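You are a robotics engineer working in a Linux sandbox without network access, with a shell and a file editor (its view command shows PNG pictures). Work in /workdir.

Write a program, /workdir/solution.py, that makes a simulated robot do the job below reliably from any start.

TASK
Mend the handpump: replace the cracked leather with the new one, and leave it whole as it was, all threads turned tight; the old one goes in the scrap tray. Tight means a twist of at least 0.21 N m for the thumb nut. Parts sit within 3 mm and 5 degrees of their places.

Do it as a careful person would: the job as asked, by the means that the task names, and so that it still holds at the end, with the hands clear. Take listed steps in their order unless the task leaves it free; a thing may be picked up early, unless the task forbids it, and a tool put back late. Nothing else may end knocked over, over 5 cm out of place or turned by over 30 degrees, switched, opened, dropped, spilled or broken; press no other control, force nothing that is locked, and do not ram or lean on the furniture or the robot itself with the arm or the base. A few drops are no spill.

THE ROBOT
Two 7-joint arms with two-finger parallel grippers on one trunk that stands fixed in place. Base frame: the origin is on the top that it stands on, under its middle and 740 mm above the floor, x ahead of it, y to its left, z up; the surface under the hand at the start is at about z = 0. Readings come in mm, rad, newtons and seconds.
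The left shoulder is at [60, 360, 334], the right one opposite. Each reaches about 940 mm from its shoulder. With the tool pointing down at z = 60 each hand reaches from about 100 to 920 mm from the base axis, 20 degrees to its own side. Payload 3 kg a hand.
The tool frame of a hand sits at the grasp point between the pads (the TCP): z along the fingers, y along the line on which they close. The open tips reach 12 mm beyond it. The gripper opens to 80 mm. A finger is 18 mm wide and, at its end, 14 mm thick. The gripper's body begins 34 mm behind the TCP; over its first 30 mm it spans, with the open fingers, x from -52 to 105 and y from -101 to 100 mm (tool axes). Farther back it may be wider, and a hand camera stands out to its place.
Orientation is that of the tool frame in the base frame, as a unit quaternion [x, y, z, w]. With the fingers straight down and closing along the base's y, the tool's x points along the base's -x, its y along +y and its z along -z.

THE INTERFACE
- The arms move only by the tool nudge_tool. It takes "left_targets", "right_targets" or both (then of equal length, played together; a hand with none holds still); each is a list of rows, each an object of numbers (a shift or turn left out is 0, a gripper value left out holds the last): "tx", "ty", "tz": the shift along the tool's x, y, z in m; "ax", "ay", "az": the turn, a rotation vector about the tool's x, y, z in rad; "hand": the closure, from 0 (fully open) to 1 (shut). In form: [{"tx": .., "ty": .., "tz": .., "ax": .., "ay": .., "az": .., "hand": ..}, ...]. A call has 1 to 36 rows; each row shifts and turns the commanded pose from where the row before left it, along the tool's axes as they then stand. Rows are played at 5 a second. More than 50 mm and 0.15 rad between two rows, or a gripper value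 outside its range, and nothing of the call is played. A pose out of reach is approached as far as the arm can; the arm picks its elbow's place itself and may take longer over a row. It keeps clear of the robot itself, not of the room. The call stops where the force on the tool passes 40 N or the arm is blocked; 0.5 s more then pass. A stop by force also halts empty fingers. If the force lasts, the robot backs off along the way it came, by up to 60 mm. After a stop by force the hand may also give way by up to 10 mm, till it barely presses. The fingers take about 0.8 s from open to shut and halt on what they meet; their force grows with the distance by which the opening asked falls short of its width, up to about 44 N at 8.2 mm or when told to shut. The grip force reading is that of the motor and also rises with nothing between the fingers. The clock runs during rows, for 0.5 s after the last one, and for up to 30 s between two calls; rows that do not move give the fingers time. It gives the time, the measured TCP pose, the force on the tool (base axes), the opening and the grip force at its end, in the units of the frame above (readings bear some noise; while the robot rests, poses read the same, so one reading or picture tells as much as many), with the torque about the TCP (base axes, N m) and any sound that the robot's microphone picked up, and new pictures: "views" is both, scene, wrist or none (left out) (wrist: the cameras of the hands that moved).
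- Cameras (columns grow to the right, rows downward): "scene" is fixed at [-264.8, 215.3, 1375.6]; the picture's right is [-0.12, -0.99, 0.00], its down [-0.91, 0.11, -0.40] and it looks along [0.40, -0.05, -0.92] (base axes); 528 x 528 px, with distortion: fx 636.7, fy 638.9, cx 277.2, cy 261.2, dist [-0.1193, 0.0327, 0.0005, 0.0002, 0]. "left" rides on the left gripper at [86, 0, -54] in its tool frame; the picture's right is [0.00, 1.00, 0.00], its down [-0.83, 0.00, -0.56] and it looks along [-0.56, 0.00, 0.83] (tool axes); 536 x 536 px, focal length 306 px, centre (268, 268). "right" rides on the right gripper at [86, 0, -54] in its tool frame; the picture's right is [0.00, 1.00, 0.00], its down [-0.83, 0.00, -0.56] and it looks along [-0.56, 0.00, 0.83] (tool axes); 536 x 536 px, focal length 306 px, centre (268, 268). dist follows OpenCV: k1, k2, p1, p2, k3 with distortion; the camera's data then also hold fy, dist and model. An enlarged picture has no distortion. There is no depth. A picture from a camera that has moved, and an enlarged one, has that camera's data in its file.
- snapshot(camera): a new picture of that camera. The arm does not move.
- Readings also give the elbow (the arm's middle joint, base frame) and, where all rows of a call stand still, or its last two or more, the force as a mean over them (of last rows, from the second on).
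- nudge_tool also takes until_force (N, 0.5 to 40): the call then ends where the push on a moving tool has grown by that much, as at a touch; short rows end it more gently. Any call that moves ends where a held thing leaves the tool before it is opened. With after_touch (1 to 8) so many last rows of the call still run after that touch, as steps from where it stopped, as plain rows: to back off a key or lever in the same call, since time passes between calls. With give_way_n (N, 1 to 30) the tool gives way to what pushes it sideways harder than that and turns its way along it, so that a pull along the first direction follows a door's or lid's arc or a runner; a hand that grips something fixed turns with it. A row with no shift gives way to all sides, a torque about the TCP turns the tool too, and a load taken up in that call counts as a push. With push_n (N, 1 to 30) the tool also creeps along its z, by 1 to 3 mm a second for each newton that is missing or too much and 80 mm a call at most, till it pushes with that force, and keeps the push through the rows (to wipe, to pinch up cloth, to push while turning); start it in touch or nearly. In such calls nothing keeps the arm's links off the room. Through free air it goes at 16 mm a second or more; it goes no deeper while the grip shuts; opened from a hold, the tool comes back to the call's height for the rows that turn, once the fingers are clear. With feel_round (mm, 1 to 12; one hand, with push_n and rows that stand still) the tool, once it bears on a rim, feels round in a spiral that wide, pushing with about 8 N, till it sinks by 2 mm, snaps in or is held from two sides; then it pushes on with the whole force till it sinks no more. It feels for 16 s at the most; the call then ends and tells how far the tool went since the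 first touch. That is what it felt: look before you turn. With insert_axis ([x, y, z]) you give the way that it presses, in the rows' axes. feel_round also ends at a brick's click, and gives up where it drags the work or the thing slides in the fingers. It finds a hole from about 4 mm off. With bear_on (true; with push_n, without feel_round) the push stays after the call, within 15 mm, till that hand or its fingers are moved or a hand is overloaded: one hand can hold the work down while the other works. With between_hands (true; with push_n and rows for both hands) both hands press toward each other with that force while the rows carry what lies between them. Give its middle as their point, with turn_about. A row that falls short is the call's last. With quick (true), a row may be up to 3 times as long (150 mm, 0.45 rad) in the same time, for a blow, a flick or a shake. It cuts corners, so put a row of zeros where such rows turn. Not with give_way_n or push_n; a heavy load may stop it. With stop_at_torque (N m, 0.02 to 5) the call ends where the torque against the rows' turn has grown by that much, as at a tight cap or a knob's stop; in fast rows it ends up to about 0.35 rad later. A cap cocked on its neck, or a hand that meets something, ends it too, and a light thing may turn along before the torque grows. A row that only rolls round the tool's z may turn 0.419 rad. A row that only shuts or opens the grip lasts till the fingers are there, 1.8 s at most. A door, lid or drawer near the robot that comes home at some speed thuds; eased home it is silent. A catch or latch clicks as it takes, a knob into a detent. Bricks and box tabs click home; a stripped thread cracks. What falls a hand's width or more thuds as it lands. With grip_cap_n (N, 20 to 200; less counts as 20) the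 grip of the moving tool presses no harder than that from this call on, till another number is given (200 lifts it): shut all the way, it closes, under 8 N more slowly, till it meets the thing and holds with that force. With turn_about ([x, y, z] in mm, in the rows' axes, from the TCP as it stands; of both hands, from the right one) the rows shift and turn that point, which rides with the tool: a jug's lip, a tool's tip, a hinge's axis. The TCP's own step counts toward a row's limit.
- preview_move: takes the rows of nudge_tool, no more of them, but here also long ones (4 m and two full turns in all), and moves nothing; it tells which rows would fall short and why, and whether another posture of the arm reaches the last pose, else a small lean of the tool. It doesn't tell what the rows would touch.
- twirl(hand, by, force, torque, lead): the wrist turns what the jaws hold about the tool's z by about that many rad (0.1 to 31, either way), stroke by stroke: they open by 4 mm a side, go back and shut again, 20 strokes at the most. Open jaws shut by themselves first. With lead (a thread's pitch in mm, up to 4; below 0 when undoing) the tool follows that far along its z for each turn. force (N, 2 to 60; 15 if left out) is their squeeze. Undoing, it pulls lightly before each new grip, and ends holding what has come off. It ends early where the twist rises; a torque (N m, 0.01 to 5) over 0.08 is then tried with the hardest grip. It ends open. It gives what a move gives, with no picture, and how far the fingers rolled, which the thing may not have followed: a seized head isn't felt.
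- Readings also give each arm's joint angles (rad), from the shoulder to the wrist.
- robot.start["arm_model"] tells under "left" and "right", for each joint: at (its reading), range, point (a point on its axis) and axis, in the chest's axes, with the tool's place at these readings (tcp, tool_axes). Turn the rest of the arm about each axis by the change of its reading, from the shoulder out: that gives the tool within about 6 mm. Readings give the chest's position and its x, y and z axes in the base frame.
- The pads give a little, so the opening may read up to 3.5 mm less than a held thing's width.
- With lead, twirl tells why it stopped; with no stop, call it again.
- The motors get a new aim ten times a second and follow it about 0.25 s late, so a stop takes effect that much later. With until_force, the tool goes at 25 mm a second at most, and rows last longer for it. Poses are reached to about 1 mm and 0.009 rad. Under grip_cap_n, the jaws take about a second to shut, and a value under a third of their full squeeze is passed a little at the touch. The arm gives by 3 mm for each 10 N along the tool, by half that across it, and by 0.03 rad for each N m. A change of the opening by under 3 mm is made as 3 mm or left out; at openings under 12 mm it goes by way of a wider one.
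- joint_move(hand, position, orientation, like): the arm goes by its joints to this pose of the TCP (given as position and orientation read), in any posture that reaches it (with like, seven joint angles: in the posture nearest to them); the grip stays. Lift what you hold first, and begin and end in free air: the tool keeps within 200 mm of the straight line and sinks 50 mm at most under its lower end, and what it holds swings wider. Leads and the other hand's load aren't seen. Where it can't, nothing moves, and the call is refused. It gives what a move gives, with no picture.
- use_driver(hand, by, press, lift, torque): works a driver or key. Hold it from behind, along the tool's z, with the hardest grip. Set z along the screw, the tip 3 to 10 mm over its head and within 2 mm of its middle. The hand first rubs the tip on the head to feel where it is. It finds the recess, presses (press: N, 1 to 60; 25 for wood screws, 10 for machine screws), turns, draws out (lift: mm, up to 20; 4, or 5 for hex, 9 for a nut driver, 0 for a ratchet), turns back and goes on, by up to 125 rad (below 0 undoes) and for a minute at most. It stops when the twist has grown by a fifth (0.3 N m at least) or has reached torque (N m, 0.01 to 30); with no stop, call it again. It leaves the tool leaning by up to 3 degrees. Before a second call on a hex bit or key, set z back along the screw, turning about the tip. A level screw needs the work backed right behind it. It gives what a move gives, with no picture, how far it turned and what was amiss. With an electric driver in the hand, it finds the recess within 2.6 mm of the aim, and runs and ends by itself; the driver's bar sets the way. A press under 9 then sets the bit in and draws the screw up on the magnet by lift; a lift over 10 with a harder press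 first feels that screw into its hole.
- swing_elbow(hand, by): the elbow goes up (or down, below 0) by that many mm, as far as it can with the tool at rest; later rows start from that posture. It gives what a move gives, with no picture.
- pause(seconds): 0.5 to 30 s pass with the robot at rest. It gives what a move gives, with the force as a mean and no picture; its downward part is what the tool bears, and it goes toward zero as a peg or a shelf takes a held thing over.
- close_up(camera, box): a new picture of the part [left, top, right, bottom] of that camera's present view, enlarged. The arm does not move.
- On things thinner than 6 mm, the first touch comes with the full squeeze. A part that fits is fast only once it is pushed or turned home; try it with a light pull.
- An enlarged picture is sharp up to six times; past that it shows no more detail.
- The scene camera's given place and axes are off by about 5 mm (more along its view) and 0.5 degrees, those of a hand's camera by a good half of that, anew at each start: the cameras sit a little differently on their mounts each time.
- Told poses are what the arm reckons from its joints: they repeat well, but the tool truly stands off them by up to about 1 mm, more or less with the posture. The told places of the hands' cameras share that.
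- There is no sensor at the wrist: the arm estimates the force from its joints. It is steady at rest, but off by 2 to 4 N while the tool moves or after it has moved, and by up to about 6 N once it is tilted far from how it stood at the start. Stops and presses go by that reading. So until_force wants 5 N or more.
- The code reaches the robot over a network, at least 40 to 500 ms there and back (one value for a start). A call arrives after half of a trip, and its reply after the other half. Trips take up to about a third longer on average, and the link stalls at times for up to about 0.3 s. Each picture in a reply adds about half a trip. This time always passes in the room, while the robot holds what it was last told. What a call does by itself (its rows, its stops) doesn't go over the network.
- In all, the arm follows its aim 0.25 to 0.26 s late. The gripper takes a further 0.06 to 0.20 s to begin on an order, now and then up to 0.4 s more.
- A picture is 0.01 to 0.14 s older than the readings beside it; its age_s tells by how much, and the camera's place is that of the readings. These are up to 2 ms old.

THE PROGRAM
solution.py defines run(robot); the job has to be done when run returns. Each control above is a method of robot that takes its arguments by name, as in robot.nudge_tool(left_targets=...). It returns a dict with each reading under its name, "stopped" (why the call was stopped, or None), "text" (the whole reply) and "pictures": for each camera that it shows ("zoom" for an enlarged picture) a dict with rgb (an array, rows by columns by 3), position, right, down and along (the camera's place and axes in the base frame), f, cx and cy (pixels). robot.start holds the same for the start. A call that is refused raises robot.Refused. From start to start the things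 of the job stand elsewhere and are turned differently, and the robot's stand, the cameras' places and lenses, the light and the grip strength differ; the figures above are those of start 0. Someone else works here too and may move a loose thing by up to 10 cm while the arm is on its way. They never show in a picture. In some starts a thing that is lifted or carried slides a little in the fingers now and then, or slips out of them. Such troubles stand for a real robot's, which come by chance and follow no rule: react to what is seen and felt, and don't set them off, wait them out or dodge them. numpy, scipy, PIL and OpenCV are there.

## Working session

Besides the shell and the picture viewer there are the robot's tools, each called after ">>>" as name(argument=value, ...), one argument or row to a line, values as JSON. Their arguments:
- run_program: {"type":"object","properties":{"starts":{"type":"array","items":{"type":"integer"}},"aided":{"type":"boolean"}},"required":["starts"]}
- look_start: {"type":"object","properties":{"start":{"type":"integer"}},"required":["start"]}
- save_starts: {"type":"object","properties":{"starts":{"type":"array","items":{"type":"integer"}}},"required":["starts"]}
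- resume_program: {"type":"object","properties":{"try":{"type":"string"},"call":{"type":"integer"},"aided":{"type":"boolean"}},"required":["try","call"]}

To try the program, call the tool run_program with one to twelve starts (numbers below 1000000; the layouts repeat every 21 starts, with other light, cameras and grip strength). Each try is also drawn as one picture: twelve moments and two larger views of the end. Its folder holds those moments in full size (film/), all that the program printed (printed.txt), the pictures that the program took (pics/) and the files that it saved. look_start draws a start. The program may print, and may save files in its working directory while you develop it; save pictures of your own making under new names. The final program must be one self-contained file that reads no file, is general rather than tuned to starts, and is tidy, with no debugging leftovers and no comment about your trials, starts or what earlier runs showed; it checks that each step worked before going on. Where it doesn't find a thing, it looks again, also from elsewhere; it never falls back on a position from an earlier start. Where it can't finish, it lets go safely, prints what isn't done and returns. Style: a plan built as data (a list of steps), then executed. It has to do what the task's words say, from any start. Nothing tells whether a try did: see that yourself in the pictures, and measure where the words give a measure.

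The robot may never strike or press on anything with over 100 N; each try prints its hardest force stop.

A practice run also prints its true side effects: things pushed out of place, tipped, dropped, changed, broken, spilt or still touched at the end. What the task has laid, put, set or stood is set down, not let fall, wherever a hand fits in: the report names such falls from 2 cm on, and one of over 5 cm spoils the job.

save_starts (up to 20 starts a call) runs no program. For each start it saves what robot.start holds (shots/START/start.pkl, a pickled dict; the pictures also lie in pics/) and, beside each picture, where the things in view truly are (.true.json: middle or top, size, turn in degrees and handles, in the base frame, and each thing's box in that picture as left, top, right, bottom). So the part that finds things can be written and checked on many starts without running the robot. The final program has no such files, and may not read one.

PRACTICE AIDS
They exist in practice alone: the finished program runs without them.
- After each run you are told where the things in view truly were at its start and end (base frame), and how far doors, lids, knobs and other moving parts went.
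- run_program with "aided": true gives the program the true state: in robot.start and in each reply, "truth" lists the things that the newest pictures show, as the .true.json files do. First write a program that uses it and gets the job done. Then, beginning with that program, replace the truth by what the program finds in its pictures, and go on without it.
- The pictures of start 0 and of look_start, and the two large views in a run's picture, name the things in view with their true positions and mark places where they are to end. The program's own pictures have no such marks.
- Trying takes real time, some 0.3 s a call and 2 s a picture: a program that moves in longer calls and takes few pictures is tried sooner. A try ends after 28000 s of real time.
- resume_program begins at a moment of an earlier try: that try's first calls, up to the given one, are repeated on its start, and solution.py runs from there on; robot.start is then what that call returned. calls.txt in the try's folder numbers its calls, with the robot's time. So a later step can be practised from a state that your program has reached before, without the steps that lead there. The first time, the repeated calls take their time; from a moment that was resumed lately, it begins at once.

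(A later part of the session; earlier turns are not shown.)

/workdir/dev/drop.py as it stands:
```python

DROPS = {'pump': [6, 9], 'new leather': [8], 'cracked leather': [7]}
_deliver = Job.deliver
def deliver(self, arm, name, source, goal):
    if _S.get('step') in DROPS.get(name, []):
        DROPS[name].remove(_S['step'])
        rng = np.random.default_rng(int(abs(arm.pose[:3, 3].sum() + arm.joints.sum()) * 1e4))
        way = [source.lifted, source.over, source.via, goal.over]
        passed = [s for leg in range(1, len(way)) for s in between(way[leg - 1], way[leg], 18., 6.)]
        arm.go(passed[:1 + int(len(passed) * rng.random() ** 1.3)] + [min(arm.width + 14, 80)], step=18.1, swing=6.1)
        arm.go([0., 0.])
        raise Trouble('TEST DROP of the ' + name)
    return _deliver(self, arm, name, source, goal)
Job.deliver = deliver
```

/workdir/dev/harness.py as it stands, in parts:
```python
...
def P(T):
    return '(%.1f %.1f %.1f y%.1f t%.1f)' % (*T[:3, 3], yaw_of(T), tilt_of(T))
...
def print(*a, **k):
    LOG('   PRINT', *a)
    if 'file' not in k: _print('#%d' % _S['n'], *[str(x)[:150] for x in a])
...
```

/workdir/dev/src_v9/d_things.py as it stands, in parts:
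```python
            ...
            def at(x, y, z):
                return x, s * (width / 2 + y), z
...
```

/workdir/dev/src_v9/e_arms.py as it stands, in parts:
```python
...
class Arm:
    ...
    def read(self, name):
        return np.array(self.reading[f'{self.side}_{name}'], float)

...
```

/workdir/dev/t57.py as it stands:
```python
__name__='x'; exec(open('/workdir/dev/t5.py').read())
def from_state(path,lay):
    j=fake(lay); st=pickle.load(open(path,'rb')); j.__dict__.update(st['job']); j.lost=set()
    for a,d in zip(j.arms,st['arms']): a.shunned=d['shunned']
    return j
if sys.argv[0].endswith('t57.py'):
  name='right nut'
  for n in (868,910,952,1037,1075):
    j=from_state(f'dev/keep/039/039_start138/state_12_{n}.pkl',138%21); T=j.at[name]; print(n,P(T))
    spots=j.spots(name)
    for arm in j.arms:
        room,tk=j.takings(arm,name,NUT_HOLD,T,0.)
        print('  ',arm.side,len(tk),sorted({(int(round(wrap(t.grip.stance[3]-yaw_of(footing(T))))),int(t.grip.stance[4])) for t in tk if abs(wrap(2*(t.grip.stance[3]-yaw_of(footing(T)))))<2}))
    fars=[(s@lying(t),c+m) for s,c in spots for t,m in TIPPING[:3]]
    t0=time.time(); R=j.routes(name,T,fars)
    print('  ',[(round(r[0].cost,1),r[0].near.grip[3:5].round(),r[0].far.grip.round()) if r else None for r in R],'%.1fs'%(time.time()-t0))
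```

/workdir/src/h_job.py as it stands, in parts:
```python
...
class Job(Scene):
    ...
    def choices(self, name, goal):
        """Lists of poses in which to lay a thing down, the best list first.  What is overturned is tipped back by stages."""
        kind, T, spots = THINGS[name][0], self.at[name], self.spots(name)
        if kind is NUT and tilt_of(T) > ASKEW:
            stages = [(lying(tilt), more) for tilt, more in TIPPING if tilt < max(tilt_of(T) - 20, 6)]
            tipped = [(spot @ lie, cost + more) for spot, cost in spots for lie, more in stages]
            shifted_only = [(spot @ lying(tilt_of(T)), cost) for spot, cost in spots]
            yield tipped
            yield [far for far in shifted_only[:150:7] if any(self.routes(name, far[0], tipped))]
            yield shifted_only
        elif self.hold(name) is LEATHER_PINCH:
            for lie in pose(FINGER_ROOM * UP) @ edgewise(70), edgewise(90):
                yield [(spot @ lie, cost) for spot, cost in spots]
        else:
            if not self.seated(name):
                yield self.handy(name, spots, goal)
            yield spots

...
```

```bash
cd /workdir && sed -i 's/shifted_only/moved/g' src/h_job.py && sed -e "s/^DROPS = .*/DROPS = {'right nut': [3, 12], 'left nut': [5, 10]}/" dev/drop.py > dev/dropn.py && python3 dev/build.py dev - None dev/dropn.py
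```

```text
2058 lines
```

>>> run_program(
  starts=[147,148,149,150,151,152,153,154,156,158,161,162],
  aided=true,
)

```text
start 147: the program ran to its end; ended at 3328 s after 1739 calls; force stops 0; side effects: none; picture: runs/040_start147/film.png
truly, at the start (base frame, mm): new leather middle [138.0, -95.0, 11.0], turned 149.0 degrees; brass pump middle [197.0, 80.0, 156.0], turned -90.0 degrees; thumb nut middle [186.0, 142.0, 89.0], turned -90.0 degrees; thumb nut middle [186.0, 18.0, 89.0], turned -90.0 degrees; cracked leather middle [186.0, 80.0, 81.0], turned -90.0 degrees; scrap top [272.0, 355.0, 4.0], turned -116.0 degrees; pump leaflet middle [488.0, -112.0, 133.0], turned -85.0 degrees; scrap tray middle [272.0, 355.0, 16.0], turned -116.0 degrees
truly, at the end (base frame, mm): 
eld thing left the tool; the commanded pose is now the measured one
#552 put the left nut on: TEST DROP of the left nut
#577 put the left nut on: neither arm has a way to carry the left nut
#591 put the left nut on: neither arm has a way to carry the left nut
#635 the right arm does not get there
#664 the right arm does not get there
#702 the right arm does not get there
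#755 the right arm does not get there
#759 put the left nut on: neither arm has a way to carry the left nut
#804 the right arm does not get there
#836 the right arm does not get there
#867 the right arm does not get there
#871 put the left nut on: neither arm has a way to carry the left nut
#910 the right arm does not get there
#961 the right arm does not get there
#995 the right arm does not get there
#999 put the left nut on: neither arm has a way to carry the left nut
#1019 put the left nut on: neither arm has a way to carry the left nut
#1033 put the left nut on: neither arm has a way to carry the left nut
#1045 put the left nut on: neither arm has a way to carry the left nut
#1081 the right arm does not get there
#1108 the right arm does not get there
#1113 put the left nut on: neither arm has a way to carry the left nut
#1151 the right arm does not get there
#1155 put the left nut on: neither arm has a way to carry the left nut
#1190 the right arm does not get there
#1223 the right arm does not get there
#1253 the right arm does not get there
#1284 the right arm does not get there
#1315 the right arm does not get there
#1318 put the left nut on: neither arm has a way to carry the left nut
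#1360 the right arm does not get there
#1390 the right arm does not get there
#1416 the right arm does not get there
#1420 put the left nut on: neither arm has a way to carry the left nut
#1457 the right arm does not get there
#1488 the right arm does not get there
#1518 the right arm does not get there
#1522 put the left nut on: neither arm has a way to carry the left nut
#1564 the right arm does not get there
#1594 the right arm does not get there
#1627 the right arm does not get there
#1654 the right arm does not get there
#1657 put the left nut on: neither arm has a way to carry the left nut
#1693 the right arm does not get there
#1726 the right arm does not get there
#1730 put the left nut on: neither arm has a way to carry the left nut
#1739 Not done: put the left nut on; turn the left nut tight; put the right nut on; turn the right nut tight; see that the cracked leather is still in the tray

start 148: the program ran to its end; ended at 2794 s after 1189 calls; force stops 0; side effects: none; picture: runs/040_start148/film.png
truly, at the start (base frame, mm): new leather middle [120.0, -231.0, 11.0], turned -6.0 degrees; brass pump middle [197.0, -70.0, 156.0], turned -90.0 degrees; thumb nut middle [186.0, -8.0, 89.0], turned -90.0 degrees; thumb nut middle [186.0, -132.0, 89.0], turned -90.0 degrees; cracked leather middle [186.0, -70.0, 81.0], turned -90.0 degrees; scrap top [185.0, 143.0, 4.0], turned -94.0 degrees; pump leaflet middle [518.0, -236.0, 133.0], turned -86.0 degrees
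truly, at the end (base frame, mm): new leather middle [187.0, -70.0, 81.0], turned -90.0 degrees; brass pump middle [198.0, -69.0, 156.0], turned -90.0 degrees; thumb nut middle [186.0, -8.0, 89.0], turned 163.0 degrees; thumb nut middle [186.0, -132.0, 89.0], turned -171.0 degrees; cracked leather middle [188.0, 138.0, 15.0], turned -93.0 degrees; scrap top [185.0, 143.0, 4.0], turned -94.0 degrees; pump leaflet middle [518.0, -236.0, 133.0], turned -86.0 degrees
#129 lay the right nut aside: TEST DROP of the right nut
#165 lay the right nut aside: the fingers do not get round the right nut
#326 lay the left nut aside: TEST DROP of the left nut
#447 lay the new leather on the base: the fingers do not get round the new leather
#534 lay the new leather on the base: the fingers do not get round the new leather
#683 put the left nut on: TEST DROP of the left nut
#717 put the left nut on: the jaws do not hold the left nut
#919 put the right nut on: TEST DROP of the right nut
#1189 Done. Twist in N m: left nut 0.53, right nut 0.43

start 149: the program ran to its end; ended at 1403 s after 554 calls; force stops 0; side effects: rp nut0 on the floor; picture: runs/040_start149/film.png
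truly, at the start (base frame, mm): new leather middle [111.0, -181.0, 11.0], turned -140.0 degrees; brass pump middle [197.0, -20.0, 156.0], turned -90.0 degrees; thumb nut middle [186.0, 42.0, 89.0], turned -90.0 degrees; thumb nut middle [186.0, -82.0, 89.0], turned -90.0 degrees; cracked leather middle [186.0, -20.0, 81.0], turned -90.0 degrees; scrap top [221.0, 189.0, 4.0], turned -78.0 degrees; pump leaflet middle [496.0, -164.0, 133.0], turned -99.0 degrees
truly, at the end (base frame, mm): 
#118 lay the right nut aside: TEST DROP of the right nut
#213 lay the left nut aside: TEST DROP of the left nut
#259 lay the left nut aside: the left nut is not where it was
#299 lay the left nut aside: the left nut is not where it was
#331 lay the left nut aside: the left nut is not where it was
#355 lay the left nut aside: neither arm has a way to carry the left nut
#367 lay the left nut aside: neither arm has a way to carry the left nut
#380 lay the left nut aside: neither arm has a way to carry the left nut
#404 lay the left nut aside: neither arm has a way to carry the left nut
#416 lay the left nut aside: neither arm has a way to carry the left nut
#428 lay the left nut aside: neither arm has a way to carry the left nut
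#451 lay the left nut aside: neither arm has a way to carry the left nut
#470 lay the left nut aside: neither arm has a way to carry the left nut
#492 lay the left nut aside: neither arm has a way to carry the left nut
#514 lay the left nut aside: neither arm has a way to carry the left nut
#526 lay the left nut aside: neither arm has a way to carry the left nut
#545 lay the left nut aside: neither arm has a way to carry the left nut
#554 Not done: lay the left nut aside; lift off the pump; put the cracked leather in the scrap tray; lay the new leather on the base; put the pump back; put the left

start 150: the program ran to its end; ended at 1948 s after 867 calls; force stops 0; side effects: none; picture: runs/040_start150/film.png
truly, at the start (base frame, mm): new leather middle [90.0, -187.0, 11.0], turned 150.0 degrees; brass pump middle [197.0, 30.0, 156.0], turned -90.0 degrees; thumb nut middle [186.0, 92.0, 89.0], turned -90.0 degrees; thumb nut middle [186.0, -32.0, 89.0], turned -90.0 degrees; cracked leather middle [186.0, 30.0, 81.0], turned -90.0 degrees; pump leaflet middle [500.0, -216.0, 133.0], turned -80.0 degrees
truly, at the end (base frame, mm): new leather middle [187.0, 29.0, 81.0], turned -90.0 degrees; brass pump middle [197.0, 29.0, 156.0], turned -91.0 degrees; thumb nut middle [186.0, 92.0, 89.0], turned -140.0 degrees; thumb nut middle [186.0, -32.0, 89.0], turned 94.0 degrees; cracked leather middle [331.0, 333.0, 15.0], turned -64.0 degrees; scrap top [331.0, 333.0, 4.0], turned -59.0 degrees; pump leaflet middle [500.0, -216.0, 133.0], turned -80.0 degrees
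#108 lay the right nut aside: TEST DROP of the right nut
#252 lay the left nut aside: TEST DROP of the left nut
#432 put the left nut on: TEST DROP of the left nut
#626 put the right nut on: TEST DROP of the right nut
#867 Done. Twist in N m: left nut 0.60, right nut 0.59

start 151: the program ran to its end; ended at 959 s after 327 calls; force stops 0; side effects: none; picture: runs/040_start151/film.png
truly, at the start (base frame, mm): new leather middle [255.0, -247.0, 11.0], turned -87.0 degrees; brass pump middle [197.0, 30.0, 156.0], turned -90.0 degrees; thumb nut middle [186.0, 92.0, 89.0], turned -90.0 degrees; thumb nut middle [186.0, -32.0, 89.0], turned -90.0 degrees; cracked leather middle [186.0, 30.0, 81.0], turned -90.0 degrees; scrap top [360.0, 238.0, 4.0], turned -86.0 degrees; pump leaflet middle [475.0, -181.0, 133.0], turned -88.0 degrees; scrap tray middle [360.0, 238.0, 16.0], turned -86.0 degrees
truly, at the end (base frame, mm): new leather middle [255.0, -247.0, 11.0], turned -87.0 degrees; brass pump middle [197.0, 30.0, 156.0], turned -90.0 degrees; thumb nut middle [186.0, 92.0, 89.0], turned -90.0 degrees; thumb nut middle [37.0, -42.0, 13.0], turned 38.0 degrees; cracked leather middle [186.0, 30.0, 81.0], turned -90.0 degrees; scrap top [360.0, 238.0, 4.0], turned -86.0 degrees; pump leaflet middle [475.0, -181.0, 133.0], turned -88.0 degrees
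#117 lay the right nut aside: TEST DROP of the right nut
#145 lay the right nut aside: neither arm has a way to carry the right nut
#157 lay the right nut aside: neither arm has a way to carry the right nut
#169 lay the right nut aside: neither arm has a way to carry the right nut
#181 lay the right nut aside: neither arm has a way to carry the right nut
#193 lay the right nut aside: neither arm has a way to carry the right nut
#206 lay the right nut aside: neither arm has a way to carry the right nut
#221 lay the right nut aside: neither arm has a way to carry the right nut
#233 lay the right nut aside: neither arm has a way to carry the right nut
#246 lay the right nut aside: neither arm has a way to carry the right nut
#258 lay the right nut aside: neither arm has a way to carry the right nut
#270 lay the right nut aside: neither arm has a way to carry the right nut
#282 lay the right nut aside: neither arm has a way to carry the right nut
#294 lay the right nut aside: neither arm has a way to carry the right nut
#306 lay the right nut aside: neither arm has a way to carry the right nut
#318 lay the right nut aside: neither arm has a way to carry the right nut
#327 Not done: lay the right nut aside; undo the left nut; lay the left nut aside; lift off the pump; put the cracked leather in the scrap tray; lay the new leather

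start 152: the program ran to its end; ended at 6716 s after 3758 calls; force stops 0; side effects: none; picture: runs/040_start152/film.png
truly, at the start (base frame, mm): new leather middle [-2.0, -198.0, 11.0], turned -107.0 degrees; brass pump middle [147.0, -20.0, 156.0], turned -90.0 degrees; thumb nut middle [136.0, 42.0, 89.0], turned -90.0 degrees; thumb nut middle [136.0, -82.0, 89.0], turned -90.0 degrees; cracked leather middle [136.0, -20.0, 81.0], turned -90.0 degrees; scrap top [316.0, 150.0, 4.0], turned -114.0 degrees; pump leaflet middle [427.0, -310.0, 133.0], turned -81.0 degrees; scrap tray middle [316.0, 150.0, 16.0], turned -114.0 degrees
truly, at the end (base frame, mm): 
#131 lay the right nut aside: TEST DROP of the right nut
#231 lay the left nut aside: TEST DROP of the left nut
#415 lay the left nut aside: neither arm has a way to carry the left nut
#591 lay the new leather on the base: the left arm stopped: stopped in row 1 (left hand): the held thing left the tool; the commanded pose is now the measu
#723 put the pump back: the right arm stopped: stopped in row 9 (right hand): the held thing left the tool; the commanded pose is now the measured one
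#952 put the left nut on: neither arm has a way to carry the left nut
#1124 put the left nut on: neither arm has a way to carry the left nut
#1296 put the left nut on: neither arm has a way to carry the left nut
#1317 there is no clear path for the arm
#1537 put the left nut on: neither arm has a way to carry the left nut
#1711 put the left nut on: neither arm has a way to carry the left nut
#1891 put the left nut on: neither arm has a way to carry the left nut
#2073 put the left nut on: neither arm has a way to carry the left nut
#2256 put the left nut on: neither arm has a way to carry the left nut
#2438 put the left nut on: neither arm has a way to carry the left nut
#2620 put the left nut on: neither arm has a way to carry the left nut
#2799 put the left nut on: neither arm has a way to carry the left nut
#2971 put the left nut on: neither arm has a way to carry the left nut
#3153 put the left nut on: neither arm has a way to carry the left nut
#3389 put the left nut on: neither arm has a way to carry the left nut
#3562 put the left nut on: neither arm has a way to carry the left nut
#3739 put the left nut on: neither arm has a way to carry the left nut
#3758 Not done: put the left nut on; turn the left nut tight; put the right nut on; turn the right nut tight; see that the cracked leather is still in the tray

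start 153: the program ran to its end; ended at 1052 s after 330 calls; force stops 0; side effects: none; picture: runs/040_start153/film.png
truly, at the start (base frame, mm): new leather middle [75.0, -217.0, 11.0], turned -32.0 degrees; brass pump middle [147.0, -20.0, 156.0], turned -90.0 degrees; thumb nut middle [136.0, 42.0, 89.0], turned -90.0 degrees; thumb nut middle [136.0, -82.0, 89.0], turned -90.0 degrees; scrap top [237.0, 291.0, 4.0], turned -118.0 degrees; pump leaflet middle [398.0, -177.0, 133.0], turned -98.0 degrees; scrap tray middle [237.0, 291.0, 16.0], turned -118.0 degrees
truly, at the end (base frame, mm): new leather middle [75.0, -217.0, 11.0], turned -32.0 degrees; brass pump middle [147.0, -20.0, 156.0], turned -90.0 degrees; thumb nut middle [136.0, 42.0, 89.0], turned -90.0 degrees; thumb nut middle [125.0, -271.0, 13.0], turned 155.0 degrees; cracked leather middle [136.0, -20.0, 81.0], turned -90.0 degrees; scrap top [237.0, 291.0, 4.0], turned -118.0 degrees; pump leaflet middle [398.0, -177.0, 133.0], turned -98.0 degrees
#133 lay the right nut aside: TEST DROP of the right nut
#162 lay the right nut aside: neither arm has a way to carry the right nut
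#174 lay the right nut aside: neither arm has a way to carry the right nut
#186 lay the right nut aside: neither arm has a way to carry the right nut
#198 lay the right nut aside: neither arm has a way to carry the right nut
#210 lay the right nut aside: neither arm has a way to carry the right nut
#222 lay the right nut aside: neither arm has a way to carry the right nut
#232 lay the right nut aside: neither arm has a way to carry the right nut
#242 lay the right nut aside: neither arm has a way to carry the right nut
#253 lay the right nut aside: neither arm has a way to carry the right nut
#263 lay the right nut aside: neither arm has a way to carry the right nut
#275 lay the right nut aside: neither arm has a way to carry the right nut
#287 lay the right nut aside: neither arm has a way to carry the right nut
#299 lay the right nut aside: neither arm has a way to carry the right nut
#309 lay the right nut aside: neither arm has a way to carry the right nut
#321 lay the right nut aside: neither arm has a way to carry the right nut
#330 Not done: lay the right nut aside; undo the left nut; lay the left nut aside; lift off the pump; put the cracked leather in the scrap tray; lay the new leather

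start 154: the program ran to its end; ended at 2560 s after 993 calls; force stops 0; side effects: none; picture: runs/040_start154/film.png
truly, at the start (base frame, mm): new leather middle [181.0, -163.0, 11.0], turned 93.0 degrees; brass pump middle [197.0, 30.0, 156.0], turned -90.0 degrees; thumb nut middle [186.0, 92.0, 89.0], turned -90.0 degrees; thumb nut middle [186.0, -32.0, 89.0], turned -90.0 degrees; scrap top [339.0, 266.0, 4.0], turned -64.0 degrees; pump leaflet middle [369.0, -323.0, 133.0], turned -96.0 degrees; scrap tray middle [339.0, 266.0, 16.0], turned -64.0 degrees
truly, at the end (base frame, mm): new leather middle [186.0, 30.0, 81.0], turned -89.0 degrees; brass pump middle [197.0, 30.0, 156.0], turned -91.0 degrees; thumb nut middle [186.0, 92.0, 89.0], turned 109.0 degrees; thumb nut middle [408.0, -91.0, 13.0], turned -58.0 degrees; cracked leather middle [344.0, 265.0, 15.0], turned -64.0 degrees; scrap top [339.0, 266.0, 4.0], turned -64.0 degrees; pump leaflet middle [369.0, -323.0, 133.0], turned -96.0 degrees
#118 lay the right nut aside: TEST DROP of the right nut
#218 lay the left nut aside: TEST DROP of the left nut
#411 put the left nut on: TEST DROP of the left nut
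#669 put the right nut on: TEST DROP of the right nut
#713 put the right nut on: the right arm stopped: stopped in row 6 (right hand): the held thing left the tool; the commanded pose is now the measured one
#747 put the right nut on: neither arm has a way to carry the right nut
#761 put the right nut on: neither arm has a way to carry the right nut
#778 put the right nut on: neither arm has a way to carry the right nut
#798 put the right nut on: neither arm has a way to carry the right nut
#818 put the right nut on: neither arm has a way to carry the right nut
#838 put the right nut on: neither arm has a way to carry the right nut
#858 put the right nut on: neither arm has a way to carry the right nut
#870 put the right nut on: neither arm has a way to carry the right nut
#890 put the right nut on: neither arm has a way to carry the right nut
#907 put the right nut on: neither arm has a way to carry the right nut
#927 put the right nut on: neither arm has a way to carry the right nut
#947 put the right nut on: neither arm has a way to carry the right nut
#959 put the right nut on: neither arm has a way to carry the right nut
#978 put the right nut on: neither arm has a way to carry the right nut
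#993 Not done: put the right nut on; turn the right nut tight; see that the cracked leather is still in the tray

start 156: the program did not end by itself; ended at 1329 s after 630 calls; force stops 0; side effects: none; picture: runs/040_start156/film.png
truly, at the start (base frame, mm): new leather middle [111.0, -164.0, 11.0], turned 61.0 degrees; brass pump middle [197.0, 30.0, 156.0], turned -90.0 degrees; thumb nut middle [186.0, 92.0, 89.0], turned -90.0 degrees; thumb nut middle [186.0, -32.0, 89.0], turned -90.0 degrees; cracked leather middle [186.0, 30.0, 81.0], turned -90.0 degrees; scrap top [289.0, 223.0, 4.0], turned -69.0 degrees; pump leaflet middle [369.0, -320.0, 133.0], turned -102.0 degrees; scrap tray middle [289.0, 223.0, 16.0], turned -69.0 degrees
truly, at the end (base frame, mm): new leather middle [421.0, 29.0, 11.0], turned 0.0 degrees; brass pump middle [197.0, 30.0, 156.0], turned -90.0 degrees; thumb nut middle [186.0, 92.0, 89.0], turned -90.0 degrees; thumb nut middle [157.0, -293.0, 13.0], turned 7.0 degrees; cracked leather middle [186.0, 30.0, 81.0], turned -90.0 degrees; scrap top [289.0, 223.0, 4.0], turned -69.0 degrees
#118 lay the right nut aside: TEST DROP of the right nut
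#427 lay the right nut aside: neither arm has a way to carry the right nut
#492 lay the right nut aside: neither arm has a way to carry the right nut
#557 lay the right nut aside: neither arm has a way to carry the right nut
#620 lay the right nut aside: neither arm has a way to carry the right nut

start 158: the program ran to its end; ended at 2600 s after 1342 calls; force stops 0; side effects: none; picture: runs/040_start158/film.png
truly, at the start (base frame, mm): new leather middle [121.0, -184.0, 11.0], turned -51.0 degrees; brass pump middle [197.0, 30.0, 156.0], turned -90.0 degrees; thumb nut middle [186.0, 92.0, 89.0], turned -90.0 degrees; thumb nut middle [186.0, -32.0, 89.0], turned -90.0 degrees; cracked leather middle [186.0, 30.0, 81.0], turned -90.0 degrees; scrap top [315.0, 225.0, 4.0], turned -92.0 degrees; pump leaflet middle [467.0, -273.0, 133.0], turned -97.0 degrees; scrap tray middle [315.0, 225.0, 16.0], turned -92.0 degrees
truly, at the end (base frame, mm): new leather middle [187.0, 31.0, 81.0], turned -90.0 degrees; brass pump middle [197.0, 29.0, 156.0], turned -91.0 degrees; thumb nut middle [186.0, 92.0, 89.0], turned -11.0 degrees; thumb nut middle [186.0, -32.0, 89.0], turned -148.0 degrees; cracked leather middle [313.0, 228.0, 15.0], turned -92.0 degrees; scrap top [315.0, 225.0, 4.0], turned -92.0 degrees; pump leaflet middle [467.0, -273.0, 133.0], turned -97.0 degrees
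#121 lay the right nut aside: the right nut does not come free
#180 lay the right nut aside: TEST DROP of the right nut
#210 lay the right nut aside: the right nut lies otherwise than it seemed
#235 lay the right nut aside: the right nut lies otherwise than it seemed
#325 lay the left nut aside: TEST DROP of the left nut
#396 put the cracked leather in the scrap tray: the right arm stopped: stopped in row 8 (right hand): the held thing left the tool; the commanded pose is n
#471 lay the new leather on the base: the left arm stopped: out of reach
#596 put the left nut on: the left nut lies otherwise than it seemed
#628 put the left nut on: TEST DROP of the left nut
#663 put the left nut on: the left nut lies otherwise than it seemed
#918 put the right nut on: the right nut lies otherwise than it seemed
#956 put the right nut on: the right nut lies otherwise than it seemed
#980 put the right nut on: the right nut lies otherwise than it seemed
#1002 put the right nut on: the right nut lies otherwise than it seemed
#1025 put the right nut on: the right nut lies otherwise than it seemed
#1047 put the right nut on: the right nut lies otherwise than it seemed
#1070 put the right nut on: the right nut lies otherwise than it seemed
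#1093 put the right nut on: the right nut lies otherwise than it seemed
#1116 put the right nut on: the right nut lies otherwise than it seemed
#1147 put the right nut on: TEST DROP of the right nut
#1342 Done. Twist in N m: left nut 0.54, right nut 0.69

start 161: the program ran to its end; ended at 1582 s after 703 calls; force stops 0; side effects: none; picture: runs/040_start161/film.png
truly, at the start (base frame, mm): new leather middle [116.0, -194.0, 11.0], turned 147.0 degrees; brass pump middle [197.0, 30.0, 156.0], turned -90.0 degrees; thumb nut middle [186.0, 92.0, 89.0], turned -90.0 degrees; thumb nut middle [186.0, -32.0, 89.0], turned -90.0 degrees; cracked leather middle [186.0, 30.0, 81.0], turned -90.0 degrees; pump leaflet middle [404.0, -298.0, 133.0], turned -87.0 degrees; scrap tray middle [339.0, 215.0, 16.0], turned -125.0 degrees
truly, at the end (base frame, mm): new leather middle [151.0, -178.0, 11.0], turned 180.0 degrees; brass pump middle [197.0, 30.0, 156.0], turned -90.0 degrees; thumb nut middle [186.0, 92.0, 89.0], turned -90.0 degrees; thumb nut middle [161.0, -87.0, 11.0], turned -112.0 degrees; cracked leather middle [186.0, 30.0, 81.0], turned -90.0 degrees; scrap top [339.0, 215.0, 4.0], turned -125.0 degrees; pump leaflet middle [404.0, -298.0, 133.0], turned -87.0 degrees
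#120 lay the right nut aside: TEST DROP of the right nut
#240 lay the right nut aside: the left arm stopped: stopped in row 4 (left hand): the held thing left the tool; the commanded pose is now the measured one
#393 lay the right nut aside: the right nut is not where it was
#607 lay the right nut aside: the left arm stopped: stopped in row 9 (left hand): the held thing left the tool; the commanded pose is now the measured one
#703 Not done: lay the right nut aside; undo the left nut; lay the left nut aside; lift off the pump; put the cracked leather in the scrap tray; lay the new leather

start 162: the program ran to its end; ended at 2914 s after 1278 calls; force stops 0; side effects: none; picture: runs/040_start162/film.png
truly, at the start (base frame, mm): new leather middle [170.0, -113.0, 11.0], turned -43.0 degrees; brass pump middle [147.0, 80.0, 156.0], turned -90.0 degrees; thumb nut middle [136.0, 142.0, 89.0], turned -90.0 degrees; thumb nut middle [136.0, 18.0, 89.0], turned -90.0 degrees; scrap top [241.0, 350.0, 4.0], turned -75.0 degrees; pump leaflet middle [446.0, -100.0, 133.0], turned -91.0 degrees
truly, at the end (base frame, mm): new leather middle [136.0, 79.0, 81.0], turned -90.0 degrees; brass pump middle [147.0, 80.0, 156.0], turned -90.0 degrees; thumb nut middle [136.0, 142.0, 89.0], turned 177.0 degrees; thumb nut middle [136.0, 18.0, 89.0], turned -30.0 degrees; cracked leather middle [242.0, 352.0, 15.0], turned -56.0 degrees; scrap top [241.0, 350.0, 4.0], turned -75.0 degrees
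#112 lay the right nut aside: TEST DROP of the right nut
#196 lay the right nut aside: the right nut lies otherwise than it seemed
#393 lay the left nut aside: TEST DROP of the left nut
#700 put the left nut on: TEST DROP of the left nut
#1073 put the right nut on: TEST DROP of the right nut
#1278 Done. Twist in N m: left nut 0.57, right nut 0.60
```

```bash
cd /workdir; mkdir -p dev/keep/040 && for s in 147 149 151 152 153 154 156 158 161 162; do cp -r runs/040_start$s dev/keep/040/; done; tail -5 runs/040_start156/printed.txt | cut -c1-300; tail -3 runs/040_start156/calls.txt | cut -c1-200; tail -8 runs/040_start156/log.txt | cut -c1-200; for s in 147 149 152 156 161; do grep -o "\[[0-9.]*s\]" runs/040_start$s/log.txt | tr -d '[]s' | sort -rn | head -4 | tr '\n' ' '; echo; done; ls -la --time-style=full-iso runs/040_start156/ | head -12
```

```text
#118 lay the right nut aside: TEST DROP of the right nut
#427 lay the right nut aside: neither arm has a way to carry the right nut
#492 lay the right nut aside: neither arm has a way to carry the right nut
#557 lay the right nut aside: neither arm has a way to carry the right nut
#620 lay the right nut aside: neither arm has a way to carry the right nut
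628 1324.9 s joint_move
629 1326.7 s joint_move
630 1328.6 s joint_move
   > still_there tray . -> True [0.1s]
   > still_there new leather . -> True [0.1s]
   > still_there leaflet . -> True [0.2s]
=== step 3 ('right nut',) after call 627
#628 joint r t1324.9 r0 [ 281.7  -238.    489.2  -165.22  -28.95   16.02] F[ 2.  -2.9 -2.1] Tz-0.27 w80.0 g0 
#629 joint r t1326.7 r0 [ 299.   -360.4   681.8   179.76   -4.01    0.22] F[ 0.4 -1.3 -1.2] Tz-0.16 w80.0 g0 
#630 joint l t1328.6 r0 [ 299.5   359.9   681.8  -180.     -4.01    0.  ] F[ 0.4 -0.7  0. ] Tz-0.09 w39.6 g0 
   > start_route right nut (158.6 -304.3 14.0 y-14.9 t90.0) . False -> None [2.9s]
50.8 49.4 48.1 47.4 
13.2 12.7 12.3 12.2 
111.1 108.0 107.0 98.5 
13.1 12.1 9.3 8.6 
24.9 23.0 14.6 12.7 
total 1532
drwxr-xr-x   4 agent agent    4096 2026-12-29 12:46:01.632496014 +0000 .
drwxr-xr-x 157 agent agent    4096 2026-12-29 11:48:47.272370491 +0000 ..
-rw-r--r--   1 agent agent   14413 1970-01-01 00:00:00.000000000 +0000 calls.txt
drwxr-xr-x   2 agent agent    4096 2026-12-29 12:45:56.548495829 +0000 film
-rw-r--r--   1 agent agent 1100286 1970-01-01 00:00:00.000000000 +0000 film.png
-rw-r--r--   1 agent agent   77947 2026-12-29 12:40:44.348484418 +0000 log.txt
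-rw-r--r--   1 agent agent  133067 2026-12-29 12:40:15.033909711 +0000 looks.pkl
drwxr-xr-x   2 agent agent   12288 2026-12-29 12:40:14.930199757 +0000 pics
-rw-r--r--   1 agent agent     357 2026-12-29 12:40:08.140483095 +0000 printed.txt
-rw-r--r--   1 agent agent  105319 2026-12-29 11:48:34.551573114 +0000 solution.py
-rw-r--r--   1 agent agent    2882 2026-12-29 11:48:42.939250374 +0000 state_0_6.pkl
```

```bash
cd /workdir && for r in runs/040_start*; do echo "== $r"; grep -o "^#[0-9]* \|thumb n\[[-0-9 .]*\] y[-0-9.]* t[0-9.]*\|TEST DROP\|PRINT.*held thing left" $r/log.txt | awk '/^#/{n=$1;next} /TEST|PRINT/{d=1;next} d&&/thumb/{printf "%s %s %s %s %s; ", n,$2,$3,$4,$NF; d=0}'; echo; done | sed 's/n\[/[/g' | cut -c1-330
```

```text
== runs/040_start147
#125 [364 -165 11] t0; #234 [302 67 13] t90; #312 [416 405 13] t90; 
== runs/040_start148
#139 [210 -280 13] t90; #336 [296 306 11] t0; #692 [293 290 11] t0; #928 [278 23 13] t90; 
== runs/040_start149
#127 [213 -135 11] t0; 
== runs/040_start150
#118 [249 -171 13] t90; #261 [320 74 11] t0; #440 [266 88 11] t0; #635 [180 -231 13] t90; 
== runs/040_start151
#127 [37 -42 13] t90; 
== runs/040_start152
#142 [130 -267 11] t0; 
== runs/040_start153
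#142 [125 -271 13] t168; 
== runs/040_start154
#127 [342 45 11] t0; #228 [182 205 11] t0; #419 [220 176 13] t90; #678 [222 -42 36] t0; #724 [408 -91 13] t90; 
== runs/040_start156
#128 [157 -293 13] t90; 
== runs/040_start158
#189 [210 -128 11] t180; #640 [325 44 13] t90; #1156 [281 -80 13] t90; 
== runs/040_start161
#129 [161 -87 11] t180; 
== runs/040_start162
#150 [214 -360 49] t115; #402 [245 184 11] t0; #709 [287 203 11] t180; #1082 [179 -223 13] t90; 
```

```bash
cd /workdir && cat > dev/t59.py <<'EOF'
__name__='x'; exec(open('/workdir/dev/t57.py').read())
import re
for s in (147,149,151,152,153,154,156,161):
    d=f'dev/keep/040/040_start{s}'; f=max(glob.glob(d+'/state_*.pkl'),key=lambda p:int(p.split('_')[-1][:-4]))
    j=from_state(f,s%21); print(s,f.split('/')[-1],{k[:7]:P(v) for k,v in j.at.items()})
    L=open(d+'/log.txt').read(); print('    truth',re.findall(r'thumb n\[[^]]*\] y\S+ t\S+',L)[-3:])
EOF
OMP_NUM_THREADS=1 python3 dev/t59.py | sed -e "s/'//g" -e 's/\.[0-9]//g'; for r in 032_start63 033_start80 033_start81 033_start85 033_start91 038_start123 039_start138; do echo -n "$r: "; grep -B1 -A14 "deliver.*nut.*held thing" runs/$r/log.txt | grep -o "^#[0-9]* nudge . t[0-9.]* r[0-9]* \[[^]]*\].*held thing\|thumb n\[[^]]*\] y\S* t\S*" | sed -e 's/ e\[.*stopped in//' -e 's/  */ /g' | cut -c1-100 | tr '\n' ';'; echo; done
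```

```text
147 state_10_1664.pkl {base: (185 80 0 y-90 t0), pump: (185 80 74 y-90 t0), cracked: (271 355 4 y65 t0), right n: (358 -152 10 y13 t90), left nu: (157 205 14 y-125 t90), tray: (273 357 -0 y64 t0), new lea: (185 80 70 y-90 t0), leaflet: (489 -112 0 y-84 t0)}
    truth [thumb n[421 267 13] y-119 t90, thumb n[391 210 46] y-94 t26, thumb n[403 213 11] y-98 t0]
149 state_5_542.pkl {base: (186 -19 0 y-90 t0), pump: (186 -19 74 y-90 t0), cracked: (186 -19 70 y-90 t0), right n: (219 -133 -1 y-84 t11), left nu: (157 279 18 y-97 t90), tray: (222 188 -0 y102 t0), new lea: (112 -180 -0 y-139 t0), leaflet: (496 -163 0 y-99 t0)}
    truth [thumb n[186 -82 97] y-86 t0, thumb n[213 -135 11] y-83 t0, thumb n[186 42 97] y-83 t0]
151 state_3_315.pkl {base: (185 29 0 y-90 t0), pump: (185 29 74 y-90 t0), cracked: (185 29 70 y-90 t0), right n: (49 -37 14 y-178 t90), left nu: (185 91 79 y89 t0), tray: (357 238 -0 y93 t0), new lea: (255 -248 -0 y-87 t0), leaflet: (475 -180 0 y-87 t0)}
    truth [thumb n[186 -32 89] y-90 t0, thumb n[186 -32 97] y-85 t0, thumb n[37 -42 13] y38 t90]
152 state_10_3579.pkl {base: (136 -20 0 y-90 t0), pump: (136 -20 74 y-90 t0), cracked: (316 150 4 y-114 t0), right n: (128 -255 10 y-7 t90), left nu: (184 364 -0 y0 t0), tray: (315 147 -0 y66 t0), new lea: (136 -20 70 y-90 t0), leaflet: (428 -311 0 y-80 t0)}
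    truth [thumb n[136 -82 97] y-36 t0, thumb n[130 -267 11] y-41 t0, thumb n[136 42 97] y-88 t0]
153 state_3_318.pkl {base: (135 -20 0 y-90 t0), pump: (135 -20 74 y-90 t0), cracked: (135 -20 70 y-90 t0), right n: (144 21 110 y100 t90), left nu: (135 41 79 y90 t0), tray: (235 293 -0 y62 t0), new lea: (72 -219 -0 y-31 t0), leaflet: (398 -172 -0 y-97 t0)}
    truth [thumb n[136 -82 89] y-90 t0, thumb n[136 -82 97] y-84 t0, thumb n[125 -271 13] y155 t168]
154 state_12_974.pkl {base: (185 30 0 y-89 t0), pump: (185 30 74 y-89 t0), cracked: (345 267 4 y-63 t0), right n: (206 34 38 y-152 t90), left nu: (185 92 79 y90 t0), tray: (341 265 -0 y116 t0), new lea: (185 30 70 y-89 t0), leaflet: (372 -324 0 y-95 t0)}
    truth [thumb n[222 -42 36] y-98 t0, thumb n[186 92 90] y108 t0, thumb n[408 -91 13] y-58 t90]
156 state_3_627.pkl {base: (186 30 0 y-90 t0), pump: (186 30 74 y-90 t0), cracked: (186 30 70 y-90 t0), right n: (158 -304 14 y-14 t90), left nu: (186 92 79 y89 t0), tray: (290 219 -0 y110 t0), new lea: (420 28 -0 y0 t0), leaflet: (370 -320 0 y-102 t0)}
    truth [thumb n[186 -32 89] y-90 t0, thumb n[186 -32 97] y-83 t0, thumb n[157 -293 13] y7 t90]
161 state_3_668.pkl {base: (185 29 0 y-90 t0), pump: (185 29 74 y-90 t0), cracked: (185 29 70 y-90 t0), right n: (130 -71 14 y-119 t90), left nu: (186 91 79 y89 t0), tray: (338 215 -0 y55 t0), new lea: (213 -269 -0 y119 t0), leaflet: (405 -298 0 y-87 t0)}
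    truth [thumb n[186 -32 89] y-90 t0, thumb n[186 -32 97] y-10 t0, thumb n[161 -87 11] y-112 t180]
032_start63: #233 nudge l t638.8 r16 [ 256.1 161.6 123.3 -151.87 -45.27] row 6 (left hand): the held thing;thumb n[217 209 13] y131 t90;
033_start80: 
033_start81: #120 nudge l t279.7 r14 [ 269.6 -180.1 50.2 -90.19 25.01 -0.12] row 14 (left hand): the held thing;
033_start85: 
033_start91: 
038_start123: 
039_start138: #762 nudge l t1984.6 r12 [189.5 -71.1 132.3 -90.13 24.91 -0.22] row 9 (left hand): the held thing;thumb n[181 -85 13] y-78 t90;
```

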